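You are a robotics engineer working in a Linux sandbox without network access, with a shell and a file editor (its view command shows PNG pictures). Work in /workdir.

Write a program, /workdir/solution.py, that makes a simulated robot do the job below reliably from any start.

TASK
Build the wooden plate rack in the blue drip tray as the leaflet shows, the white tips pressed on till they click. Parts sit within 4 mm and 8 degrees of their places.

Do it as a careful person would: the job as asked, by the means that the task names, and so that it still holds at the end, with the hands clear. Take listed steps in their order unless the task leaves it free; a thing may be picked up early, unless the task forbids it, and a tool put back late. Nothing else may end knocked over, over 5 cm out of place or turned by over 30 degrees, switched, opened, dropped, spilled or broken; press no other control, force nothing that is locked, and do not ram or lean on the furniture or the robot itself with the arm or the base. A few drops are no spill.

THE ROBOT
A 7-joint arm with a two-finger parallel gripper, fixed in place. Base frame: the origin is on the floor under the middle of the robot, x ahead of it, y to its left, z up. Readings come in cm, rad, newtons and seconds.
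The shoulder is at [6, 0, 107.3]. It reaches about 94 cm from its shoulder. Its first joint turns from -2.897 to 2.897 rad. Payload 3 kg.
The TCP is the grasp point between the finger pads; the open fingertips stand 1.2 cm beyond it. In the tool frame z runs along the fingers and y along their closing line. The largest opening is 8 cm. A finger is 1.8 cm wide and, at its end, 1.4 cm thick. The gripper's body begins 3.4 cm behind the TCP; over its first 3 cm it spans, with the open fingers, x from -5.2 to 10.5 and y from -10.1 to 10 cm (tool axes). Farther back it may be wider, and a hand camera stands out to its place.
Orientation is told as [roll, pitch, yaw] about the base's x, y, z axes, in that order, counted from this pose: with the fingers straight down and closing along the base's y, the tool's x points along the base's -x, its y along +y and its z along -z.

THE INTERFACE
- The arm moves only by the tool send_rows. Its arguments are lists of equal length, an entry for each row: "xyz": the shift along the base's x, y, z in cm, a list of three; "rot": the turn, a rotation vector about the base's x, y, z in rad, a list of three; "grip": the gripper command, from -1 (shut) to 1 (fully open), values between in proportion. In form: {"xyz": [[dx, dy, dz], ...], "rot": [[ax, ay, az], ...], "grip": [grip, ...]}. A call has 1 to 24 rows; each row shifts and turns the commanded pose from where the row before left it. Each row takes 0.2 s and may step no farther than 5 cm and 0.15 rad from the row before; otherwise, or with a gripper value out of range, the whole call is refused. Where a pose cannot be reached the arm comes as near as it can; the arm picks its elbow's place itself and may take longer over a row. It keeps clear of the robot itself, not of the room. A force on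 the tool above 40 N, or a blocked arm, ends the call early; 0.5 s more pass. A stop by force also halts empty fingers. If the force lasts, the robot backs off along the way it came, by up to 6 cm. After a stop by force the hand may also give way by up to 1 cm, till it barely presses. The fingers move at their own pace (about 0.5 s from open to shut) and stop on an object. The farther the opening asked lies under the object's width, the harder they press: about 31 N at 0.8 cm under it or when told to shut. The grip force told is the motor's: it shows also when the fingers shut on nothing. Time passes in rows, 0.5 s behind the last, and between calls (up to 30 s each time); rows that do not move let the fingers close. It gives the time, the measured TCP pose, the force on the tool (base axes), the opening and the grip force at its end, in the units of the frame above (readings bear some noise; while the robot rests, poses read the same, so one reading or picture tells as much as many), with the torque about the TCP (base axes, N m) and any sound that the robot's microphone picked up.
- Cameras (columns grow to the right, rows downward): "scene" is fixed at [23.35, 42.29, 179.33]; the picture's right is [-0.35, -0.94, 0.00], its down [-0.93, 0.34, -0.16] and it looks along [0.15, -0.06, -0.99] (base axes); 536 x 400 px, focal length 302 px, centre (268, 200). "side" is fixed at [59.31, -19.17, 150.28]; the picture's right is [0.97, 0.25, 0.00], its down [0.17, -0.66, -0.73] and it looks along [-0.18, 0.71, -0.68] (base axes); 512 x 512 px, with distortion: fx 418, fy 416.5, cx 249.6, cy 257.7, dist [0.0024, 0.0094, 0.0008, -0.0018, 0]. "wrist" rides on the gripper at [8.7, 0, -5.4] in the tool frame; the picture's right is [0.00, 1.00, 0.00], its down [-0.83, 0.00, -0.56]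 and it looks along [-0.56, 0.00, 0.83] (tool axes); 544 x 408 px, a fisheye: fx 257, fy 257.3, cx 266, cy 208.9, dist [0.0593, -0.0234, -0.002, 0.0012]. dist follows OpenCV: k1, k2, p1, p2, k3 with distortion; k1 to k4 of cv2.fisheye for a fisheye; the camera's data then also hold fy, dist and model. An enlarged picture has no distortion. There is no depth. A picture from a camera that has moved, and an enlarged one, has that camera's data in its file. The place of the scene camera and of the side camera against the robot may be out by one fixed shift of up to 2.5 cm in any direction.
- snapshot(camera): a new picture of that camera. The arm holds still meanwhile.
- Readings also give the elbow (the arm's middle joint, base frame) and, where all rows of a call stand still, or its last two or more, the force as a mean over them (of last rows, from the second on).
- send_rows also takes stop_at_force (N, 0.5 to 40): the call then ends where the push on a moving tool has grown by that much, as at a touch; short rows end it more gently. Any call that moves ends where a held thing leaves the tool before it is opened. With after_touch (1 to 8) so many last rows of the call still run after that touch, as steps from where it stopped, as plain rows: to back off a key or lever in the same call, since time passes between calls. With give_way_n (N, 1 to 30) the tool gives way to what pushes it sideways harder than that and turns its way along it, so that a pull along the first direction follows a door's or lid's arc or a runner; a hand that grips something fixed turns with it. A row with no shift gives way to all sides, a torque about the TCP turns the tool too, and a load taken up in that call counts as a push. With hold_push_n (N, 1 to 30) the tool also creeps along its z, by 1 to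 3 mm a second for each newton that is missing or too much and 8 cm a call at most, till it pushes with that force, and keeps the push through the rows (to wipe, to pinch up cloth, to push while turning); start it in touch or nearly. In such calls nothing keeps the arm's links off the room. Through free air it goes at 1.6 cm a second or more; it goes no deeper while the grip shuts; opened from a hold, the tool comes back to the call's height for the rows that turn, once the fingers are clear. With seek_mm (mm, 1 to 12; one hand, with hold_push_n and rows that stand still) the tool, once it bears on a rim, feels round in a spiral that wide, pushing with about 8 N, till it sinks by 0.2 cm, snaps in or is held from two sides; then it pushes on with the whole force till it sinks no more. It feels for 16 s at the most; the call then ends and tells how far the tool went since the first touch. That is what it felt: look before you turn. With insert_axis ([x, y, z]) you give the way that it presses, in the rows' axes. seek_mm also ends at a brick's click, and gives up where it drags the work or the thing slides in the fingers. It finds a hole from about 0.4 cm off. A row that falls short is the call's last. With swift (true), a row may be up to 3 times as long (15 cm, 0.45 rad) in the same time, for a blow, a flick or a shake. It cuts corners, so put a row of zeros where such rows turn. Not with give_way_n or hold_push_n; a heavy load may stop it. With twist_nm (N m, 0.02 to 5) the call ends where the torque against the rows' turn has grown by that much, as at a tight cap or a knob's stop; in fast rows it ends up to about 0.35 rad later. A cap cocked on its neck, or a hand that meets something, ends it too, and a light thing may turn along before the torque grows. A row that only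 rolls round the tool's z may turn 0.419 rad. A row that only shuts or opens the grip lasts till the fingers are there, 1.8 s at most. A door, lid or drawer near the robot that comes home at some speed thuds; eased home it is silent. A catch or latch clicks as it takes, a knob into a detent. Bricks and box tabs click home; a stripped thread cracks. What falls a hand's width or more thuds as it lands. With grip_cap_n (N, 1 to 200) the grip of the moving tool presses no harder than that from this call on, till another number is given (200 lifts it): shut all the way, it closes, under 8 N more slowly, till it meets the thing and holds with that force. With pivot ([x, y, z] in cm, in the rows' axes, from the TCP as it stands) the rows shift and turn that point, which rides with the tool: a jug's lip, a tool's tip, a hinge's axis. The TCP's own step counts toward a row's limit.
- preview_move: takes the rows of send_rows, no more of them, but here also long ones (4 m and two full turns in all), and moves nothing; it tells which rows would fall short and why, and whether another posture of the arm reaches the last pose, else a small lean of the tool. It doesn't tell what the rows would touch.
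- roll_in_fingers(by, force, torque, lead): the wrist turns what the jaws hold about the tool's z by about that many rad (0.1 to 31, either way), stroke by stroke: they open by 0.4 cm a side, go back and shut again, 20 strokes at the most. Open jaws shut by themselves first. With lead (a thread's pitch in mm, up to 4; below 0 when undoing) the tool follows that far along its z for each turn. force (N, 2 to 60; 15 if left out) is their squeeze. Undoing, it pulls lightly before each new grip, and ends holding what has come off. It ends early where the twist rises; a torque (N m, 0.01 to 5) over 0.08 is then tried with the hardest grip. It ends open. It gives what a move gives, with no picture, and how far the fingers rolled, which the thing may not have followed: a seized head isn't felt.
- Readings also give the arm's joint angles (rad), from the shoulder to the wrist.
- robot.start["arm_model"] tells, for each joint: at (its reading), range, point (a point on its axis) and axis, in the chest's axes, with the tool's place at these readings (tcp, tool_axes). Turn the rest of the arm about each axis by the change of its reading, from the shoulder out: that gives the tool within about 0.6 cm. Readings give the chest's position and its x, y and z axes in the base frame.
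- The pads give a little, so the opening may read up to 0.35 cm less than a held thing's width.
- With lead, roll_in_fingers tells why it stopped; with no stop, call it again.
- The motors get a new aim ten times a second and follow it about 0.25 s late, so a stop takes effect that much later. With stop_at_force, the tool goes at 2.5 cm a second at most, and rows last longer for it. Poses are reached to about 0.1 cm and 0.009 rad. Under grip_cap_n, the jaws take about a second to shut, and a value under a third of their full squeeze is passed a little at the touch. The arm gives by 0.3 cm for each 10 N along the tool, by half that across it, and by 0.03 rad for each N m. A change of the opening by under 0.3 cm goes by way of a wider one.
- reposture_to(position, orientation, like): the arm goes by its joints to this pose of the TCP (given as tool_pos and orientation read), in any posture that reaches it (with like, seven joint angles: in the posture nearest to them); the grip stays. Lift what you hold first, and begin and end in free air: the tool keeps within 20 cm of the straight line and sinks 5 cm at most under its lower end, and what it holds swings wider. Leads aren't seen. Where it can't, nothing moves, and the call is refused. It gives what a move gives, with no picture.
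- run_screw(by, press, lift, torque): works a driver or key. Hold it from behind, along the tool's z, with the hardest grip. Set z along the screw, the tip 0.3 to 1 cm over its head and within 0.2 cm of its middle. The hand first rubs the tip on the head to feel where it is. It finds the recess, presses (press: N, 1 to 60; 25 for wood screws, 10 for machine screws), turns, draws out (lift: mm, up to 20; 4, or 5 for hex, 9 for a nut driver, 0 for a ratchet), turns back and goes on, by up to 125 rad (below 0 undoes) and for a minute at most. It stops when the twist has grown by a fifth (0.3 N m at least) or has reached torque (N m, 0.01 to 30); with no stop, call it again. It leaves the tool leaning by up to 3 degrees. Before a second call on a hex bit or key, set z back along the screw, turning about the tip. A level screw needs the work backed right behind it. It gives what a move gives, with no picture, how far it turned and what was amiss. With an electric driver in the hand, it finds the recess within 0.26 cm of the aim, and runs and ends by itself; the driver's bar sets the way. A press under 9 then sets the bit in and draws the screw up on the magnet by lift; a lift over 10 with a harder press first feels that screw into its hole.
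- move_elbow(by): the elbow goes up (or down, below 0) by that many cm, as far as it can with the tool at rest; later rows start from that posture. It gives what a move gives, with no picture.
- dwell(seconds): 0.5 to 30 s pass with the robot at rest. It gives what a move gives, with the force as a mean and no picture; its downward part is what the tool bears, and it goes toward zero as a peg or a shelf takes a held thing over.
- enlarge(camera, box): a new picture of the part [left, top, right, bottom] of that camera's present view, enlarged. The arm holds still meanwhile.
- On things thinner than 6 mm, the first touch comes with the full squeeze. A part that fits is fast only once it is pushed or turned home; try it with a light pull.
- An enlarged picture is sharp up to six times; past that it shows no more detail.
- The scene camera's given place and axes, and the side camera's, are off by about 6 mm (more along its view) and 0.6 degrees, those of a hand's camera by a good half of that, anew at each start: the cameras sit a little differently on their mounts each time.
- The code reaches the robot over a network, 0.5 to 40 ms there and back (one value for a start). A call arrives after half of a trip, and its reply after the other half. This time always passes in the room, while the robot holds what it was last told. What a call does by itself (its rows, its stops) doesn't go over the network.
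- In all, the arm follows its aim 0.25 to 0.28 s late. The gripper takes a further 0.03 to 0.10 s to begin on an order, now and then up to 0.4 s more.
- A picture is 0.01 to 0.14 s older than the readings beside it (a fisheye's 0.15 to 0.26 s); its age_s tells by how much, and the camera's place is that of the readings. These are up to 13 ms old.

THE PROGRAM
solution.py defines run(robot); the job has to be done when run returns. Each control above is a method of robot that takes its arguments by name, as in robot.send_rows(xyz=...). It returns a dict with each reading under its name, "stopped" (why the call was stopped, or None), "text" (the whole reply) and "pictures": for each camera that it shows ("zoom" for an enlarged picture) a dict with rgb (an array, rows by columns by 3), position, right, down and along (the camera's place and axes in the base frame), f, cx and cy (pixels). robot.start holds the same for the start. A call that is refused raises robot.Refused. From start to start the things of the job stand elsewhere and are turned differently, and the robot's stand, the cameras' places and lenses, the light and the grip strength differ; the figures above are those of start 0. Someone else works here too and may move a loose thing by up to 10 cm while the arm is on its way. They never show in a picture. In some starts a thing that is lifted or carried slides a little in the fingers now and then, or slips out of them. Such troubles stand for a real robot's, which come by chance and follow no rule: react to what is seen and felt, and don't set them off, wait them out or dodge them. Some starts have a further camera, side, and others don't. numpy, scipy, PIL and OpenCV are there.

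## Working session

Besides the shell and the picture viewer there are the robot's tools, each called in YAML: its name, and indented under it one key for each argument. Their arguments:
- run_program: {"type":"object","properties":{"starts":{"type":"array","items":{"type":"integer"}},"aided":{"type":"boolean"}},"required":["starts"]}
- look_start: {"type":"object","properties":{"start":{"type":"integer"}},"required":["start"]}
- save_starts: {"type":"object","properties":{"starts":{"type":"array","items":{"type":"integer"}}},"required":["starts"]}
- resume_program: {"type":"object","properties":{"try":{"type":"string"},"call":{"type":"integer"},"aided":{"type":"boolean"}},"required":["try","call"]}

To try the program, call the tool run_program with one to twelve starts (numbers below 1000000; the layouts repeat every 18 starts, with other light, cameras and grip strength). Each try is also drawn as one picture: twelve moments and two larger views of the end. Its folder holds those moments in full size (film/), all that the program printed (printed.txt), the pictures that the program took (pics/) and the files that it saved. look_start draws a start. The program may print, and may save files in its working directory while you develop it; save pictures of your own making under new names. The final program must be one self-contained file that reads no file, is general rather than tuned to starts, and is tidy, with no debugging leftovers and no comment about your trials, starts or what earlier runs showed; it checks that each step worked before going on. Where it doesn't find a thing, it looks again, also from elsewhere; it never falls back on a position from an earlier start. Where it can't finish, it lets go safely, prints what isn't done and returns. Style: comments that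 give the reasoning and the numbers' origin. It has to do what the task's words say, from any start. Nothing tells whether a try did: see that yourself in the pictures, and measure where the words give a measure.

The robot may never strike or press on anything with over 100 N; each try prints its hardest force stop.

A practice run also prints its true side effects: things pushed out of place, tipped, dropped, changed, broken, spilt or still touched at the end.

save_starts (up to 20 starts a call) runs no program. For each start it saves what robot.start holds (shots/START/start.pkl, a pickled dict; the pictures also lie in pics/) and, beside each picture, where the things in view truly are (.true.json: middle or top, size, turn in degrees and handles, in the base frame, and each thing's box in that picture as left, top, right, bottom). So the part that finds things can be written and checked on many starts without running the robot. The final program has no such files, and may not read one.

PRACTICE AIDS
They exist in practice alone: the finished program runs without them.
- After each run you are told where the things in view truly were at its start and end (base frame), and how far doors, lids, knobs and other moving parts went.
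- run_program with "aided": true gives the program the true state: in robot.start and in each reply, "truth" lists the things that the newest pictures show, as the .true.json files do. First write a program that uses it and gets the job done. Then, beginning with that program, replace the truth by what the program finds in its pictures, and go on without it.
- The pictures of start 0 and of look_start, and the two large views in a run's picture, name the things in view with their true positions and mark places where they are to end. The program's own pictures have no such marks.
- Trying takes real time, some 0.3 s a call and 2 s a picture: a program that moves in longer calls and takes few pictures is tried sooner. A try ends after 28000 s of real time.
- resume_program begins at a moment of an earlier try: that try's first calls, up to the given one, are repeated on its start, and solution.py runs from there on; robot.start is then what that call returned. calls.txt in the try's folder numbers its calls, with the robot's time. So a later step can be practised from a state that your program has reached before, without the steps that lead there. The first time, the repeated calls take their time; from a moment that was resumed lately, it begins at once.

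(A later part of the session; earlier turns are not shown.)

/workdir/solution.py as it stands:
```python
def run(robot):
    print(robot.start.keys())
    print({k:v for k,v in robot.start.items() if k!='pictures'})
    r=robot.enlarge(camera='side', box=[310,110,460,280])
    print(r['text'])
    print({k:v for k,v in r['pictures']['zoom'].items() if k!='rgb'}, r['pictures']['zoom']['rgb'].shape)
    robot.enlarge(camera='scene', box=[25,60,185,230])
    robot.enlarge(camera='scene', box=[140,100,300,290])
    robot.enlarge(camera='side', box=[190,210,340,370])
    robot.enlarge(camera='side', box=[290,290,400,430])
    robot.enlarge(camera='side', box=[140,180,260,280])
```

View /workdir/pics/ov0.png

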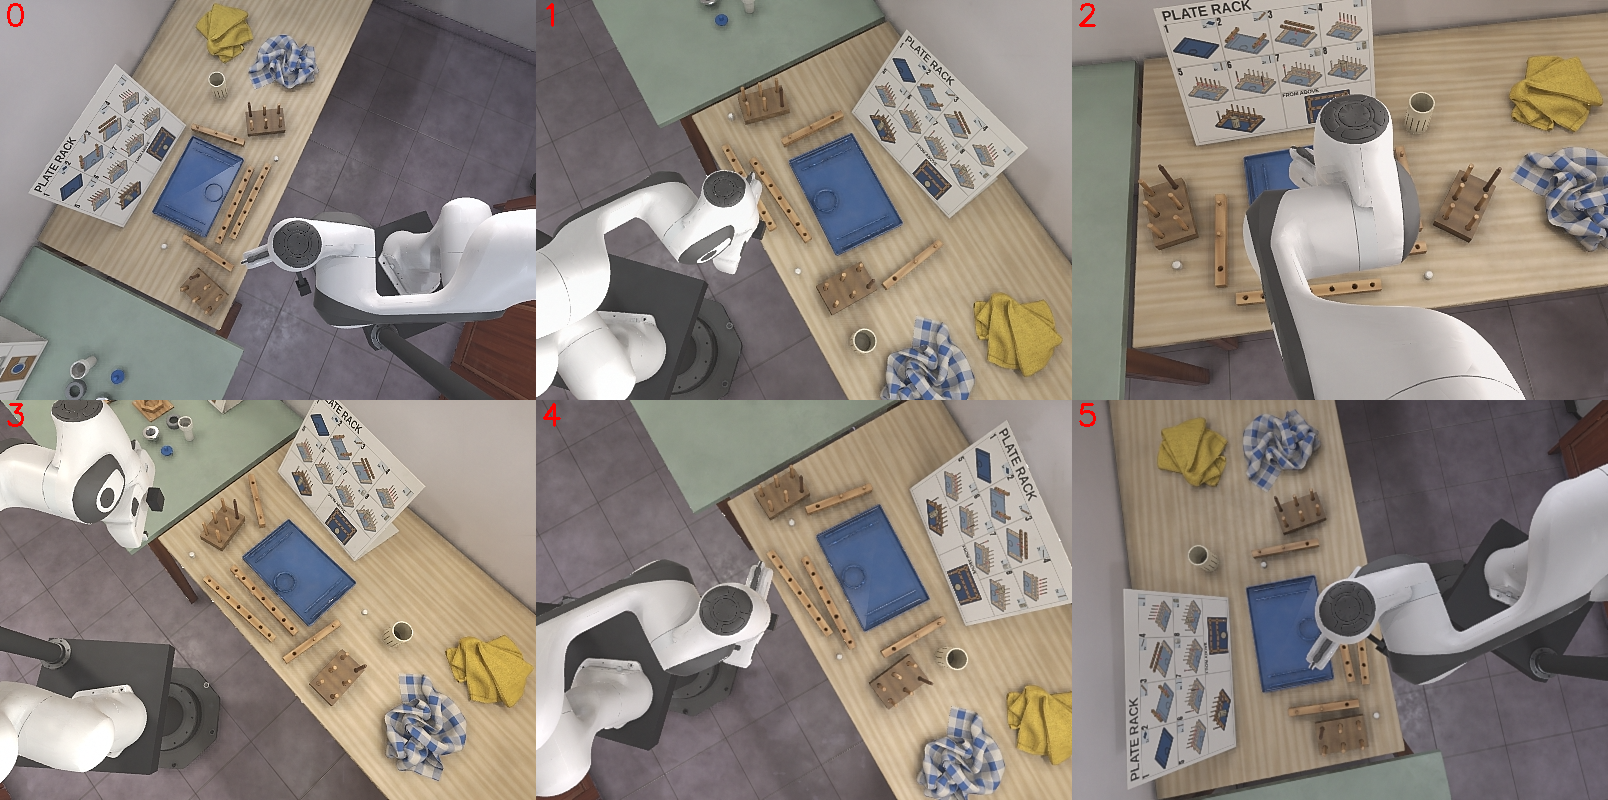

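View /workdir/pics/ov1.png

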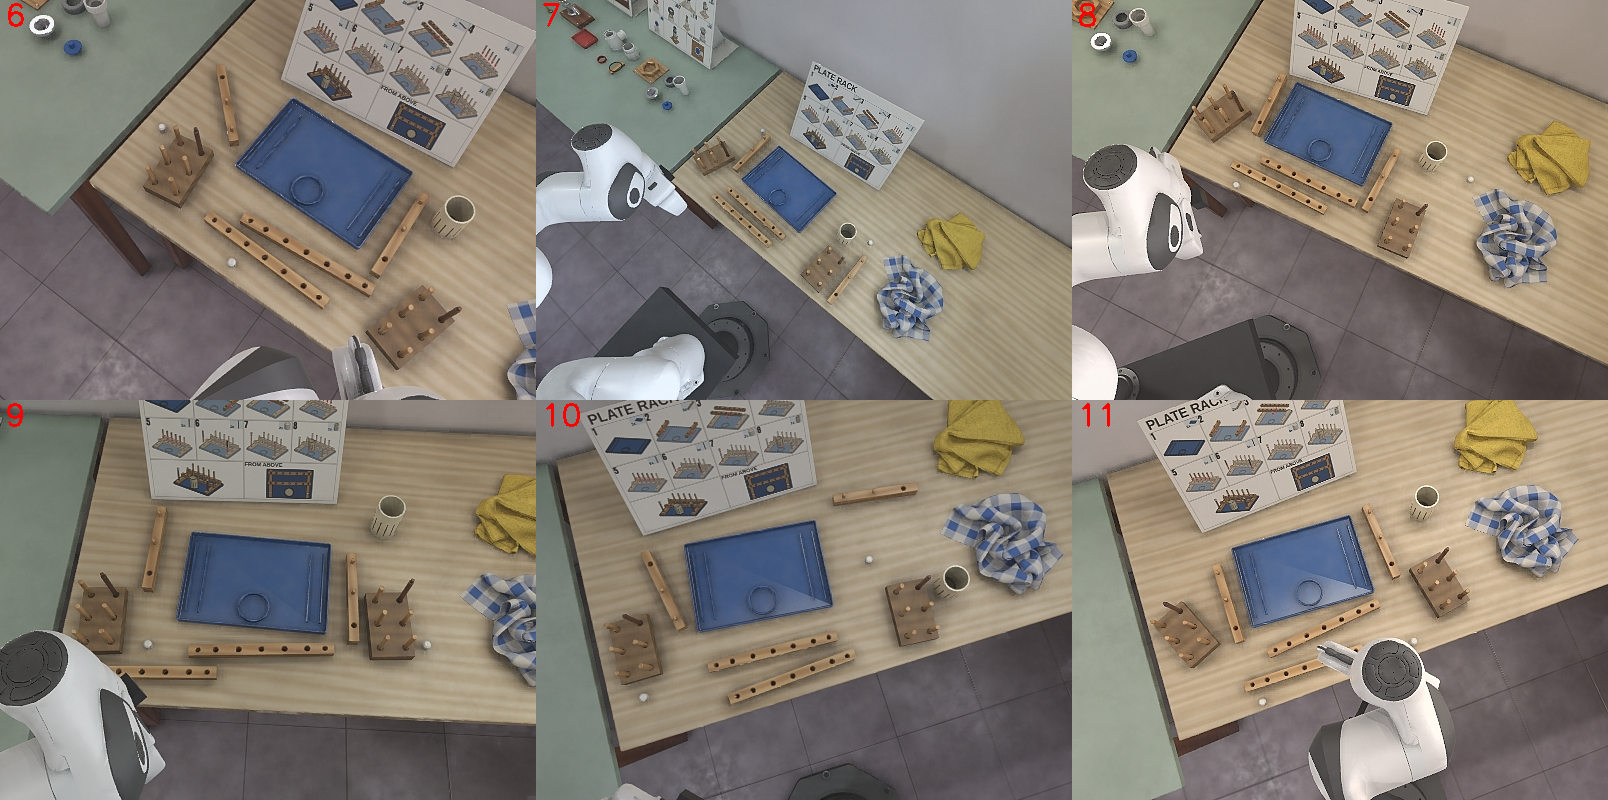

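View /workdir/pics/ov2.png

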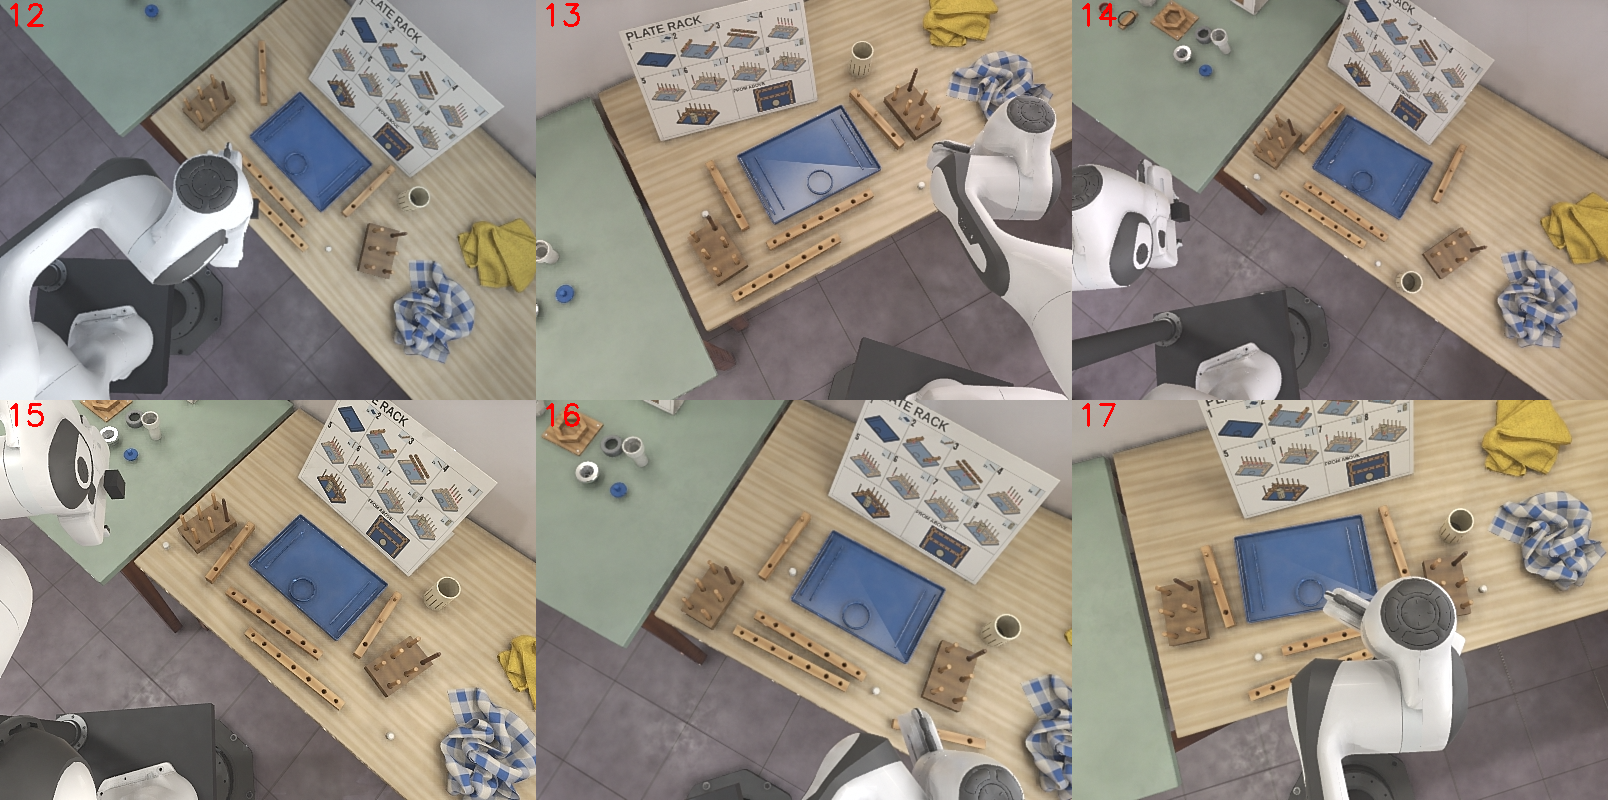

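```bash
cd /workdir; cat > base.py <<'E'
import numpy as np, cv2, time
from scipy.spatial.transform import Rotation as Rot
R0=np.diag([-1.,1.,-1.])
def Rz(a): return Rot.from_rotvec([0,0,a]).as_matrix()
class Arm:
    def __init__(s,robot):
        s.r=robot; s.take(robot.start); s.grip=1.0 if robot.start['width']>7.5 else -1.0
    def take(s,r):
        s.last=r
        if 'tool_pos' in r:
            s.p=np.array(r['tool_pos'],float); s.R=Rot.from_euler('xyz',r['orientation']).as_matrix()
        return r
    def go(s,p,R=None,grip=None,step=4.0,still=0,**kw):
        if R is None: R=s.R
        if grip is not None: s.grip=grip
        d=np.array(p,float)-s.p; w=Rot.from_matrix(R@s.R.T).as_rotvec()
        n=int(max(1,np.ceil(np.linalg.norm(d)/step),np.ceil(np.linalg.norm(w)/0.14)))
        rows=[(d/n,w/n)]*n+[(np.zeros(3),np.zeros(3))]*still
        while rows:
            c,rows=rows[:24],rows[24:]
            r=s.take(s.r.send_rows(xyz=[list(map(float,a)) for a,b in c],rot=[list(map(float,b)) for a,b in c],grip=[s.grip]*len(c),**kw))
            if r['stopped']: break
        return r
E
cat > t1.py <<'E'
def run(robot):
    a=Arm(robot)
    Y=Rz(np.radians(45))
    t=time.time()
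    r=a.go([45,51,110],Y); print(r['text']); print(r.keys(), r['pictures'].keys(),time.time()-t)
    r=robot.snapshot(camera='wrist'); print(r['text'],r.keys())
    T=Y@Rot.from_rotvec([0,-0.4,0]).as_matrix()
    r=a.go([58,64,108],T); print(r['text'])
    r=robot.snapshot(camera='wrist')
    for b in ([100,30,280,165],[250,30,430,165],[100,140,280,275],[250,140,430,275]):
        r=robot.enlarge(camera='wrist',box=b); print(r['text'],{k:v for k,v in r['pictures']['zoom'].items() if k!='rgb'}, r['pictures']['zoom']['rgb'].shape)
E
cat base.py t1.py > solution.py
```

```text
(no output)
```

run_program:
  starts: [0]

```text
start 0: the program ran to its end; ended at 4 s after 8 calls; force stops 0; side effects: none; picture: runs/003_start0/film.png
truly, at the start (base frame, cm): blue drip tray middle [51.6, 58.1, 74.8], turned -45.0 degrees; rack foot middle [28.5, 62.3, 76.0], turned -52.0 degrees; rack rail middle [40.3, 42.9, 75.0], turned -45.0 degrees; pale dowel middle [11.4, 67.1, 78.8], turned -61.0 degrees; pale dowel middle [13.9, 62.7, 78.8], turned -61.0 degrees; pale dowel middle [15.8, 69.5, 78.8], turned -61.0 degrees; pale dowel middle [18.2, 65.1, 78.8], turned -61.0 degrees; pale dowel middle [20.2, 71.9, 78.8], turned -61.0 degrees; dark peg middle [22.6, 67.6, 80.5], turned -61.0 degrees; rack foot middle [66.6, 45.9, 76.0], turned -38.0 degrees; rack rail middle [41.0, 48.5, 75.0], turned -43.0 degrees; pale dowel middle [61.8, 24.2, 78.8], turned -14.0 degrees; pale dowel middle [66.6, 23.0, 78.8], turned -14.0 degrees; pale dowel middle [63.0, 29.0, 78.8], turned -14.0 degrees; pale dowel middle [67.8, 27.9, 78.8], turned -14.0 degrees; pale dowel middle [64.2, 33.9, 78.8], turned -14.0 degrees
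truly, at the end (base frame, cm): blue drip tray middle [51.6, 58.1, 74.8], turned -45.0 degrees; rack foot middle [28.5, 62.3, 76.0], turned -52.0 degrees; rack rail middle [40.3, 42.9, 75.0], turned -45.0 degrees; pale dowel middle [11.4, 67.1, 78.8], turned -61.0 degrees; pale dowel middle [13.9, 62.7, 78.8], turned -61.0 degrees; pale dowel middle [15.8, 69.5, 78.8], turned -61.0 degrees; pale dowel middle [18.2, 65.1, 78.8], turned -61.0 degrees; pale dowel middle [20.2, 71.9, 78.8], turned -61.0 degrees; dark peg middle [22.6, 67.6, 80.5], turned -61.0 degrees; rack foot middle [66.6, 45.9, 76.0], turned -38.0 degrees; rack rail middle [41.0, 48.5, 75.0], turned -43.0 degrees; pale dowel middle [61.8, 24.2, 78.8], turned -14.0 degrees; pale dowel middle [66.6, 23.0, 78.8], turned -14.0 degrees; pale dowel middle [63.0, 29.0, 78.8], turned -14.0 degrees; pale dowel middle [67.8, 27.9, 78.8], turned -14.0 degrees; pale dowel middle [64.2, 33.9, 78.8], turned -14.0 degrees
clock: 1.9
tool_pos: [45.06, 51.03, 110.01]
orientation: [0.002, 0.007, 0.793]
contact_force: [0.3, 0.1, 0.4]
torque: [-0.04, -0.01, -0.06]
width: 7.99
grasp_force: 0.0
joint angles: [1.03, 0.281, -0.129, 1.621, 0.04, 1.25, 0.099]
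elbow: [15.07, 13.64, 135.24]
joints allow a turn about the tool's z of: [1.92, -3.84]
chest position: [-0.0, 0.02, 107.32]
chest axes: [[1.0, 0.0, 0.0], [0.0, 1.0, 0.0], [0.0, 0.0, 1.0]]
dict_keys(['stopped', 'text', 'clock', 'tool_pos', 'orientation', 'contact_force', 'torque', 'width', 'grasp_force', 'joint angles', 'elbow', "joints allow a turn about the tool's z of", 'chest position', 'chest axes', 'pictures']) dict_keys([]) 1.208414077758789
taken dict_keys(['stopped', 'text', 'taken', 'pictures'])
clock: 3.5
tool_pos: [57.9, 63.81, 107.98]
orientation: [-0.002, -0.4, 0.78]
contact_force: [1.2, -0.9, 0.5]
torque: [-0.02, 0.04, 0.0]
width: 7.99
grasp_force: 0.1
joint angles: [0.998, 0.719, -0.161, 1.122, 0.073, 0.909, 0.086]
elbow: [21.64, 22.1, 125.91]
joints allow a turn about the tool's z of: [2.094, -4.014]
chest position: [-0.0, 0.01, 107.32]
chest axes: [[1.0, 0.0, 0.0], [0.0, 1.0, 0.0], [0.0, 0.0, 1.0]]
2.22 times; it has an f, cx and cy of its own {'position': array([ 50.79,  56.71, 109.47]), 'right': array([-0.7021,  0.712 , -0.    ]), 'down': array([0.3861, 0.3807, 0.8402]), 'along': array([ 0.5982,  0.5899, -0.5422]), 'f': 569.5, 'cx': 507.7, 'cy': 594.2, 'age_s': 0.189} (544, 544, 3)
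2.23 times; it has an f, cx and cy of its own {'position': array([ 50.78,  56.71, 109.46]), 'right': array([-7.022e-01,  7.120e-01,  1.000e-04]), 'down': array([0.386 , 0.3805, 0.8404]), 'along': array([ 0.5983,  0.5901, -0.542 ]), 'f': 573.0, 'cx': 41.4, 'cy': 594.9, 'age_s': 0.176} (544, 544, 3)
2.62 times; it has an f, cx and cy of its own {'position': array([ 50.77,  56.72, 109.44]), 'right': array([-7.022e-01,  7.120e-01,  2.000e-04]), 'down': array([0.3858, 0.3802, 0.8406]), 'along': array([ 0.5984,  0.5903, -0.5417]), 'f': 672.8, 'cx': 506.4, 'cy': 276.4, 'age_s': 0.172} (544, 544, 3)
2.63 times; it has an f, cx and cy of its own {'position': array([ 50.75,  56.76, 109.44]), 'right': array([-7.024e-01,  7.117e-01,  4.000e-04]), 'down': array([0.3857, 0.3801, 0.8406]), 'along': array([ 0.5982,  0.5907, -0.5416]), 'f': 676.0, 'cx': 42.6, 'cy': 276.3, 'age_s': 0.169} (544, 544, 3)
```

```bash
cd /workdir; ls runs/003_start0/pics; cat > mont.py <<'E'
import sys,cv2,numpy as np
def mont(files,out,cols=3,size=None):
    ims=[cv2.imread(f) if isinstance(f,str) else f for f in files]
    if size: ims=[cv2.resize(i,None,fx=size/max(i.shape[:2]),fy=size/max(i.shape[:2]),interpolation=cv2.INTER_AREA) for i in ims]
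    h=max(i.shape[0] for i in ims); w=max(i.shape[1] for i in ims)
    cols=min(cols,len(ims))
    rows=(len(ims)+cols-1)//cols
    o=np.zeros((rows*h,cols*w,3),np.uint8)
    for k,i in enumerate(ims):
        i=i.copy()
        if isinstance(files[k],str): cv2.putText(i,files[k].split('/')[-1][:-4],(4,14),0,0.5,(0,0,255),1)
        o[k//cols*h:k//cols*h+i.shape[0],k%cols*w:k%cols*w+i.shape[1]]=i
    cv2.imwrite(out,o)
if __name__=='__main__':
    mont(sys.argv[4:],sys.argv[1],int(sys.argv[2]),int(sys.argv[3]))
E
python3 mont.py pics/m.png 3 0 runs/003_start0/pics/00[1-9]*.png
```

```text
000_scene.json
000_scene.png
000_side.json
000_side.png
000_wrist.json
000_wrist.png
002_wrist.json
002_wrist.png
004_wrist.json
004_wrist.png
005_zoom.json
005_zoom.png
006_zoom.json
006_zoom.png
007_zoom.json
007_zoom.png
008_zoom.json
008_zoom.png
```

View /workdir/pics/m.png

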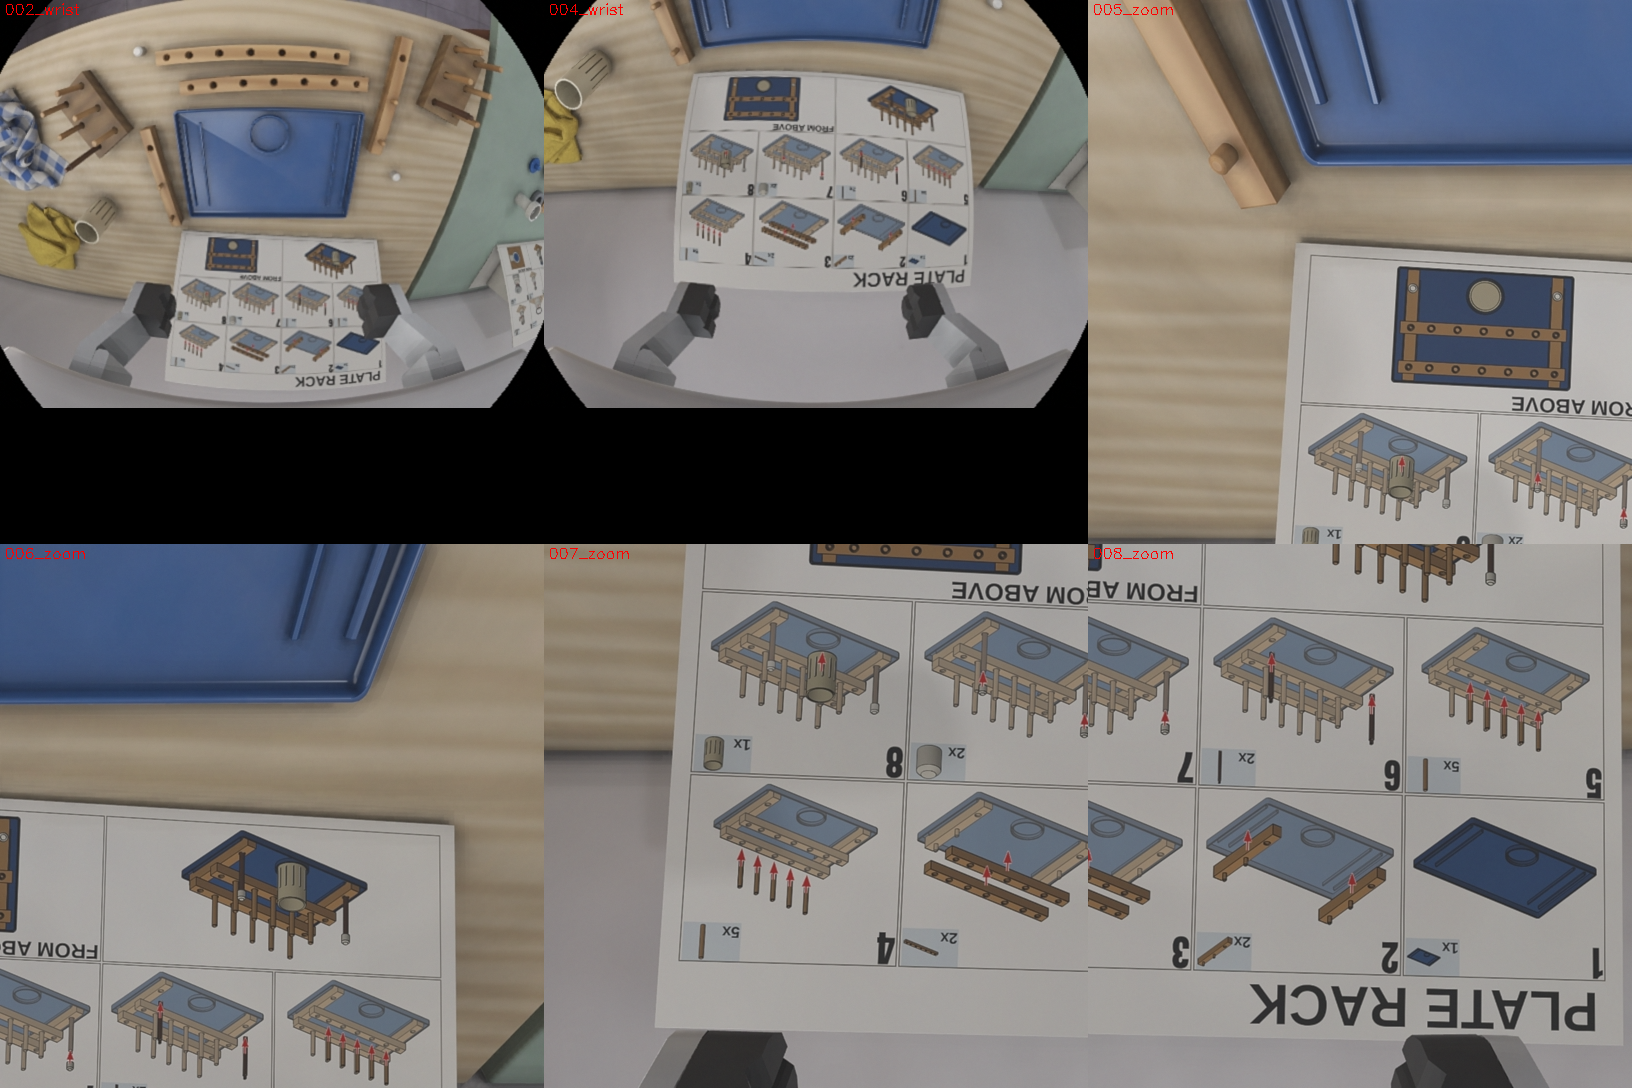

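```bash
cd /workdir; cat >> base.py <<'E'
def project(pic,P):
    P=np.asarray(P,float); d=P-pic['position']
    x,y,z=d@pic['right'],d@pic['down'],d@pic['along']
    if pic.get('model')=='fisheye':
        r=np.hypot(x,y)+1e-9; th=np.arctan2(r,z); k=pic['dist']
        td=th*(1+k[0]*th**2+k[1]*th**4+k[2]*th**6+k[3]*th**8)
        u,v=x/r*td,y/r*td
    else:
        u,v=x/z,y/z
    return np.stack([pic['cx']+pic['f']*u,pic['cy']+pic.get('fy',pic['f'])*v],-1)
def zoom_at(robot,pic,P,half):
    u,v=project(pic,P)
    return robot.enlarge(camera='wrist',box=[int(u-half),int(v-half),int(u+half),int(v+half)])
E
cat > t1.py <<'E'
def run(robot):
    a=Arm(robot)
    Y=Rz(np.radians(45))
    r=a.go([45,51,110],Y)
    T=Y@Rot.from_rotvec([0,-0.4,0]).as_matrix()
    r=a.go([58,64,108],T,still=5)
    for (u,v) in [(395,232),(322,232),(248,230),(172,228),(395,170),(322,168),(250,166),(178,165),(358,108),(218,100)]:
        r=robot.enlarge(camera='wrist',box=[u-42,v-42,u+42,v+42]); print(r['text'])
    a.go([45,51,105],Y)
    # close looks
    for tcp,P,h in [([22,66,97],[20,69,83],60),([60,36,97],[65,31,83],60),([45,51,90],[46,52,75],80),([74,38,97],[81,38,78],60),([30,62,90],[28.5,62.3,78],100)]:
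        a.go([a.p[0],a.p[1],100]); a.go([tcp[0],tcp[1],100]); a.go(tcp,still=3)
        pic=robot.snapshot(camera='wrist')['pictures']['wrist']
        zoom_at(robot,pic,P,h)
E
cat base.py t1.py > solution.py
```

```text
(no output)
```

run_program:
  starts: [0]

```text
start 0: the program ran to its end; ended at 32 s after 38 calls; force stops 0; side effects: none; picture: runs/004_start0/film.png
truly, at the start (base frame, cm): blue drip tray middle [51.6, 58.1, 74.8], turned -45.0 degrees; rack foot middle [28.5, 62.3, 76.0], turned -52.0 degrees; rack rail middle [40.3, 42.9, 75.0], turned -45.0 degrees; pale dowel middle [11.4, 67.1, 78.8], turned -61.0 degrees; pale dowel middle [13.9, 62.7, 78.8], turned -61.0 degrees; pale dowel middle [15.8, 69.5, 78.8], turned -61.0 degrees; pale dowel middle [18.2, 65.1, 78.8], turned -61.0 degrees; pale dowel middle [20.2, 71.9, 78.8], turned -61.0 degrees; dark peg middle [22.6, 67.6, 80.5], turned -61.0 degrees; rack foot middle [66.6, 45.9, 76.0], turned -38.0 degrees; rack rail middle [41.0, 48.5, 75.0], turned -43.0 degrees; pale dowel middle [61.8, 24.2, 78.8], turned -14.0 degrees; pale dowel middle [66.6, 23.0, 78.8], turned -14.0 degrees; pale dowel middle [63.0, 29.0, 78.8], turned -14.0 degrees; pale dowel middle [67.8, 27.9, 78.8], turned -14.0 degrees; pale dowel middle [64.2, 33.9, 78.8], turned -14.0 degrees
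truly, at the end (base frame, cm): blue drip tray middle [51.6, 58.1, 74.8], turned -45.0 degrees; rack foot middle [28.5, 62.3, 76.0], turned -52.0 degrees; rack rail middle [40.3, 42.9, 75.0], turned -45.0 degrees; pale dowel middle [11.4, 67.1, 78.8], turned -61.0 degrees; pale dowel middle [13.9, 62.7, 78.8], turned -61.0 degrees; pale dowel middle [15.8, 69.5, 78.8], turned -61.0 degrees; pale dowel middle [18.2, 65.1, 78.8], turned -61.0 degrees; pale dowel middle [20.2, 71.9, 78.8], turned -61.0 degrees; dark peg middle [22.6, 67.6, 80.5], turned -61.0 degrees; rack foot middle [66.6, 45.9, 76.0], turned -38.0 degrees; rack rail middle [41.0, 48.5, 75.0], turned -43.0 degrees; pale dowel middle [61.8, 24.2, 78.8], turned -14.0 degrees; pale dowel middle [66.6, 23.0, 78.8], turned -14.0 degrees; pale dowel middle [63.0, 29.0, 78.8], turned -14.0 degrees; pale dowel middle [67.8, 27.9, 78.8], turned -14.0 degrees; pale dowel middle [64.2, 33.9, 78.8], turned -14.0 degrees
4.92 times; it has an f, cx and cy of its own
6.04 times; it has an f, cx and cy of its own
6.29 times; it has an f, cx and cy of its own
5.57 times; it has an f, cx and cy of its own
4.80 times; it has an f, cx and cy of its own
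5.95 times; it has an f, cx and cy of its own
6.19 times; it has an f, cx and cy of its own
5.50 times; it has an f, cx and cy of its own
4.87 times; it has an f, cx and cy of its own
5.12 times; it has an f, cx and cy of its own
```

```bash
cd /workdir; ls runs/004_start0/pics | grep png; python3 -c "
import cv2,glob
from mont import mont
f=sorted(glob.glob('runs/004_start0/pics/*zoom.png'))
mont([cv2.rotate(cv2.imread(x),cv2.ROTATE_180) for x in f[1:10]],'pics/m.png',3)
g=sorted(glob.glob('runs/004_start0/pics/*wrist.png'))[1:]
mont([cv2.rotate(cv2.imread(x),cv2.ROTATE_180) for x in f[10:]+g[2:3]],'pics/m2.png',3)
"
```

```text
000_scene.png
000_side.png
000_wrist.png
003_zoom.png
004_zoom.png
005_zoom.png
006_zoom.png
007_zoom.png
008_zoom.png
009_zoom.png
010_zoom.png
011_zoom.png
012_zoom.png
018_wrist.png
019_zoom.png
024_wrist.png
025_zoom.png
030_wrist.png
031_zoom.png
036_wrist.png
037_zoom.png
042_wrist.png
043_zoom.png
```

View /workdir/pics/m.png

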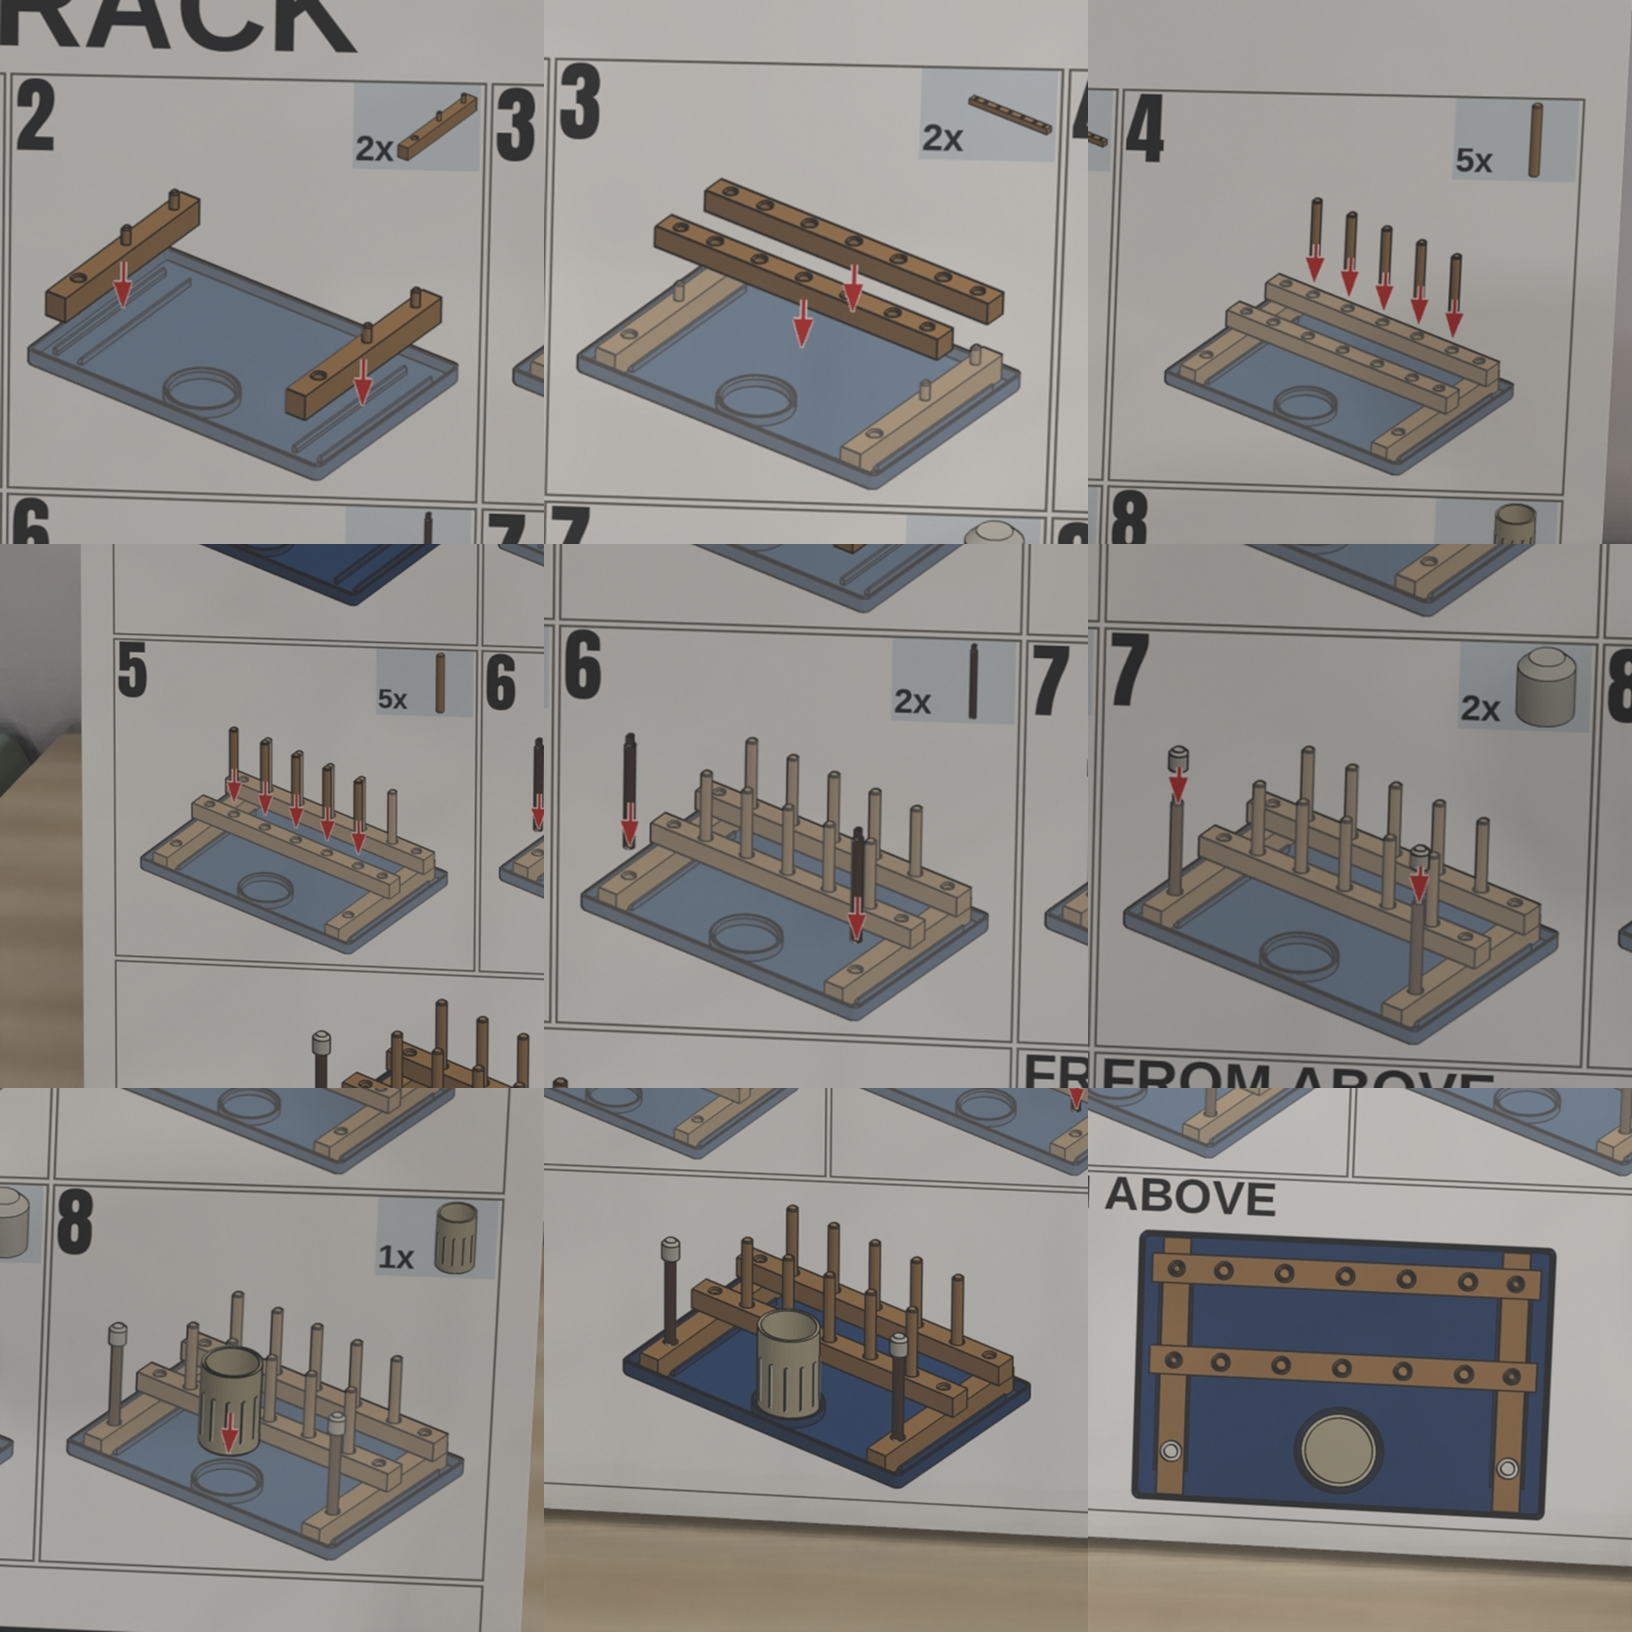

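View /workdir/pics/m2.png

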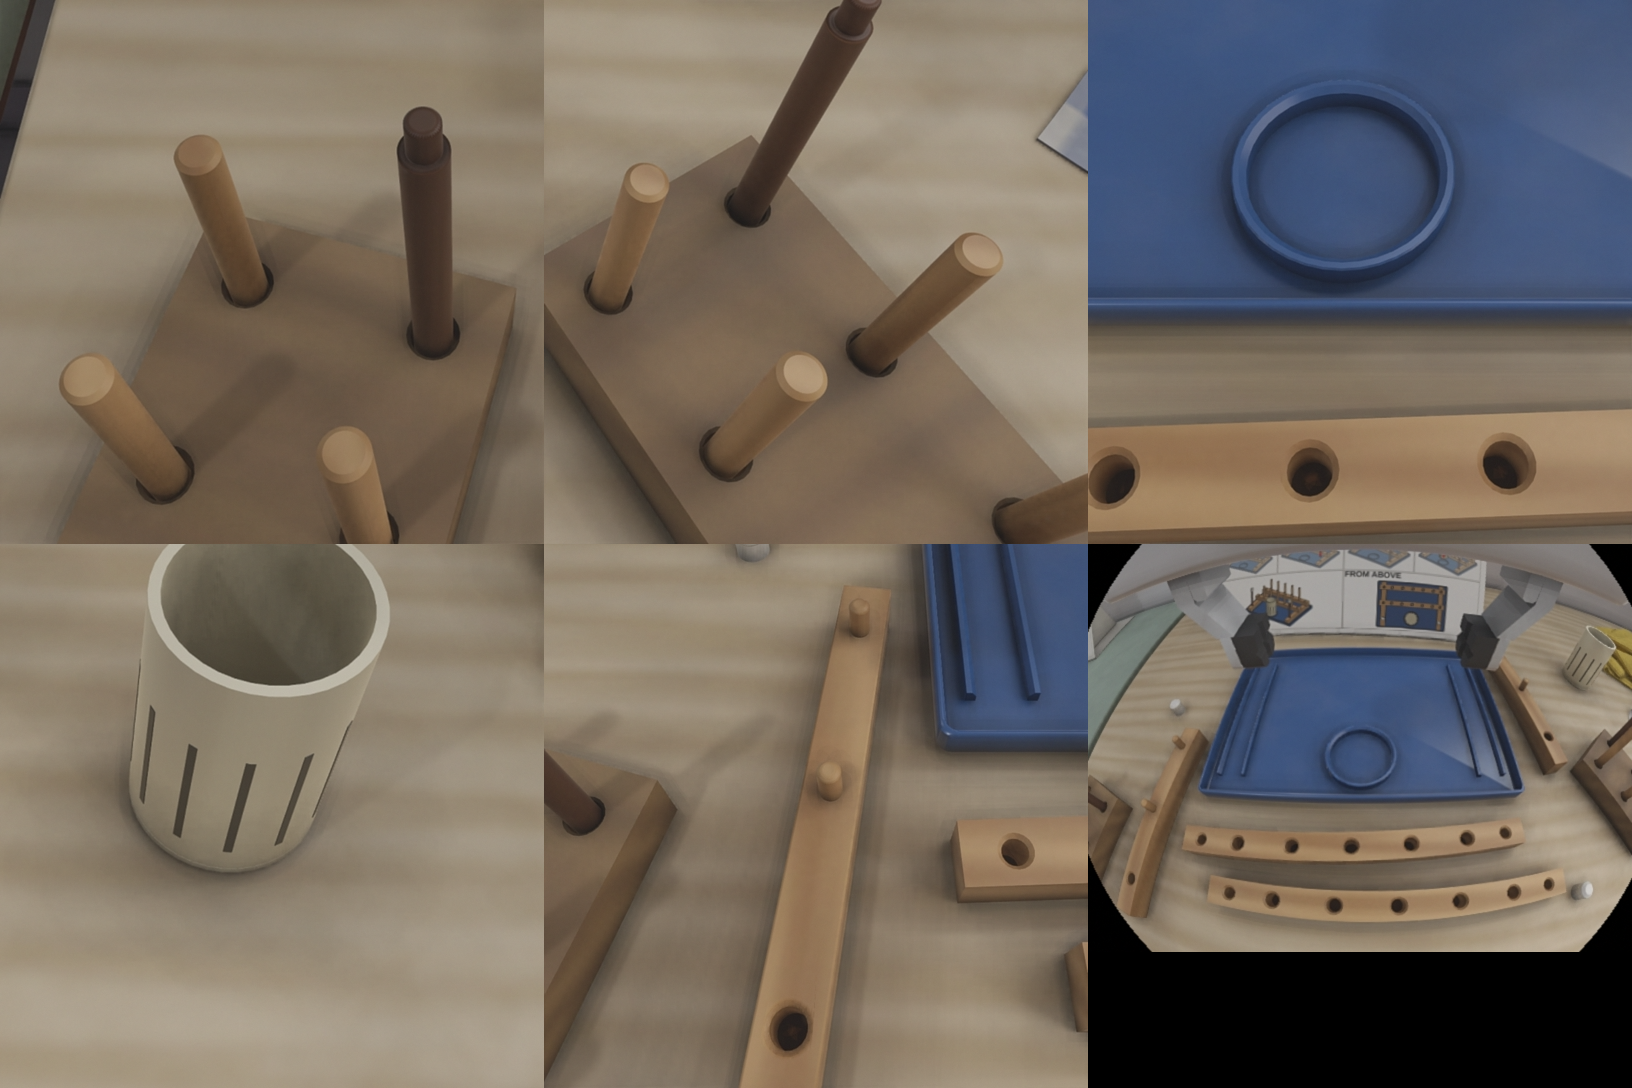

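```bash
cd /workdir; cat > t1.py <<'E'
import pickle
def run(robot):
    a=Arm(robot); log=[]
    def look(cam_target,yaw,pitch,dist,boxes):
        R=Rz(np.radians(yaw))@Rot.from_rotvec([0,pitch,0]).as_matrix()
        T=R@R0
        c=np.array(cam_target)-dist*(T@np.array([-.56,0,.83]))
        p=c-T@np.array([8.7,0,-5.4])
        r=a.go(p,R)
        print('aim',p.round(2),yaw,pitch,'\n got',r['tool_pos'],r['orientation'],r['stopped'])
        for k in range(3):
            r=robot.dwell(seconds=0.5); a.take(r); print('    ',r['tool_pos'],r['orientation'],r['contact_force'])
        pic=robot.snapshot(camera='wrist')['pictures']['wrist']
        T=a.R@R0
        print('   cam in tool',(T.T@(pic['position']-a.p)).round(3),(T.T@pic['along']).round(4),(T.T@pic['right']).round(4))
        log.append((dict((k,v) for k,v in r.items() if k!='pictures'),pic))
        for P,h in boxes:
            z=zoom_at(robot,pic,P,h)['pictures']['zoom']; log.append((log[-1][0],z))
    C=[40.6,45.7,76]
    for yaw,pitch,dist in [(45,0,36),(45,0.55,32),(-45,0.55,32),(-45,0,36),(135,0,36),(135,0.55,32),(200,0.3,34),(90,0.3,30)]:
        look(C,yaw,pitch,dist,[(C,115)])
    C=[51.6,58.1,74.3]
    look(C,45,0.55,36,[(C,110),([42.8,66.9,74.3],70),([60.4,49.3,74.3],70),([47.5,54,74.3],40)])
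    for C in ([28.5,62.3,76.4],[66.6,45.9,76.4],[17,67.3,80],[65.5,28.4,80]):
        look(C,45,0.55,36,[(C,80)])
        look(C,45,0.0,36,[(C,80)])
    pickle.dump(log,open('log.pkl','wb'))
E
cat base.py t1.py > solution.py
```

```text
(no output)
```

run_program:
  starts: [0]

```text
start 0: the program ran to its end; ended at 94 s after 105 calls; force stops 0; side effects: none; picture: runs/005_start0/film.png
truly, at the start (base frame, cm): blue drip tray middle [51.6, 58.1, 74.8], turned -45.0 degrees; rack foot middle [28.5, 62.3, 76.0], turned -52.0 degrees; rack rail middle [40.3, 42.9, 75.0], turned -45.0 degrees; pale dowel middle [11.4, 67.1, 78.8], turned -61.0 degrees; pale dowel middle [13.9, 62.7, 78.8], turned -61.0 degrees; pale dowel middle [15.8, 69.5, 78.8], turned -61.0 degrees; pale dowel middle [18.2, 65.1, 78.8], turned -61.0 degrees; pale dowel middle [20.2, 71.9, 78.8], turned -61.0 degrees; dark peg middle [22.6, 67.6, 80.5], turned -61.0 degrees; rack foot middle [66.6, 45.9, 76.0], turned -38.0 degrees; rack rail middle [41.0, 48.5, 75.0], turned -43.0 degrees; pale dowel middle [61.8, 24.2, 78.8], turned -14.0 degrees; pale dowel middle [66.6, 23.0, 78.8], turned -14.0 degrees; pale dowel middle [63.0, 29.0, 78.8], turned -14.0 degrees; pale dowel middle [67.8, 27.9, 78.8], turned -14.0 degrees; pale dowel middle [64.2, 33.9, 78.8], turned -14.0 degrees
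truly, at the end (base frame, cm): blue drip tray middle [51.6, 58.1, 74.8], turned -45.0 degrees; rack foot middle [28.5, 62.3, 76.0], turned -52.0 degrees; rack rail middle [40.3, 42.9, 75.0], turned -45.0 degrees; pale dowel middle [11.4, 67.1, 78.8], turned -61.0 degrees; pale dowel middle [13.9, 62.7, 78.8], turned -61.0 degrees; pale dowel middle [15.8, 69.5, 78.8], turned -61.0 degrees; pale dowel middle [18.2, 65.1, 78.8], turned -61.0 degrees; pale dowel middle [20.2, 71.9, 78.8], turned -61.0 degrees; dark peg middle [22.6, 67.6, 80.5], turned -61.0 degrees; rack foot middle [66.6, 45.9, 76.0], turned -38.0 degrees; rack rail middle [41.0, 48.5, 75.0], turned -43.0 degrees; pale dowel middle [61.8, 24.2, 78.8], turned -14.0 degrees; pale dowel middle [66.6, 23.0, 78.8], turned -14.0 degrees; pale dowel middle [63.0, 29.0, 78.8], turned -14.0 degrees; pale dowel middle [67.8, 27.9, 78.8], turned -14.0 degrees; pale dowel middle [64.2, 33.9, 78.8], turned -14.0 degrees
-0.002, -0.002, 0.784] [0.6, -0.2, -0.7]
     [20.35, 54.23, 100.79] [-0.002, -0.002, 0.784] [0.2, 0.4, 0.2]
   cam in tool [ 8.665 -0.072 -5.347] [-0.5616  0.0013  0.8274] [ 3.0e-04  1.0e+00 -1.4e-03]
aim [ 68.74  48.04 103.26] 45 0.55 
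 got [55.2, 49.72, 102.39] [0.003, 0.393, 0.788] None
     [55.16, 49.77, 102.44] [0.002, 0.393, 0.788] [0.8, -0.3, -0.6]
     [55.16, 49.77, 102.43] [0.002, 0.393, 0.788] [1.0, 0.3, -0.5]
     [55.16, 49.77, 102.43] [0.002, 0.393, 0.788] [-0.4, 1.3, 0.1]
   cam in tool [ 8.647 -0.087 -5.346] [-0.5623  0.0018  0.827 ] [ 7.0e-04  1.0e+00 -1.7e-03]
aim [ 58.5   37.8  100.88] 45 0.0 
 got [58.24, 37.8, 101.07] [0.0, 0.001, 0.785] None
     [58.24, 37.82, 101.07] [0.0, 0.003, 0.785] [-0.7, 0.4, -1.0]
     [58.24, 37.82, 101.07] [0.0, 0.003, 0.785] [-0.2, 0.5, -1.4]
     [58.24, 37.82, 101.07] [0.0, 0.003, 0.785] [-0.3, -0.4, -1.0]
   cam in tool [ 8.657 -0.074 -5.344] [-0.5619  0.0009  0.8272] [ 5.e-04  1.e+00 -7.e-04]
aim [ 19.14  69.44 106.86] 45 0.55 
 got [22.7, 66.22, 106.13] [0.002, 0.496, 0.786] None
     [22.71, 66.22, 106.14] [0.004, 0.494, 0.786] [0.8, -0.2, 0.2]
     [22.71, 66.22, 106.13] [0.004, 0.494, 0.786] [0.0, 0.6, 0.0]
     [22.71, 66.22, 106.13] [0.004, 0.494, 0.786] [0.5, 0.0, 0.7]
   cam in tool [ 8.625 -0.075 -5.339] [-0.5612  0.0009  0.8277] [ 5.e-04  1.e+00 -9.e-04]
aim [  8.9   59.2  104.48] 45 0.0 
 got [9.0, 59.07, 104.52] [-0.002, 0.002, 0.784] None
     [9.03, 59.1, 104.51] [-0.002, 0.004, 0.784] [-0.8, -0.4, 0.5]
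     [9.03, 59.09, 104.51] [-0.002, 0.004, 0.784] [0.0, -0.5, 0.0]
     [9.03, 59.09, 104.51] [-0.002, 0.004, 0.784] [-0.2, 0.1, 1.5]
   cam in tool [ 8.613 -0.058 -5.345] [-0.5618  0.      0.8273] [-1.3e-03  1.0e+00 -9.0e-04]
aim [ 67.64  30.54 106.86] 45 0.55 
 got [63.97, 32.35, 106.84] [0.002, 0.517, 0.787] None
     [63.99, 32.36, 106.8] [0.002, 0.517, 0.787] [-0.2, -0.1, -0.1]
     [63.99, 32.36, 106.8] [0.002, 0.517, 0.787] [0.2, 0.0, 0.0]
     [63.99, 32.36, 106.81] [0.002, 0.515, 0.787] [0.7, 0.9, -0.4]
   cam in tool [ 8.634 -0.088 -5.364] [-0.5611  0.0018  0.8278] [ 4.000e-04  9.999e-01 -1.900e-03]
aim [ 57.4   20.3  104.48] 45 0.0 
 got [57.29, 20.53, 104.36] [0.0, 0.002, 0.783] None
     [57.27, 20.49, 104.46] [-0.002, 0.002, 0.782] [-0.5, -0.3, -1.1]
     [57.27, 20.49, 104.46] [-0.002, 0.002, 0.782] [-0.9, 0.7, 1.0]
     [57.27, 20.49, 104.46] [-0.002, 0.002, 0.782] [-0.1, 0.4, -0.4]
   cam in tool [ 8.644 -0.09  -5.343] [-0.5615  0.0013  0.8275] [-0.0013  1.     -0.0024]
```

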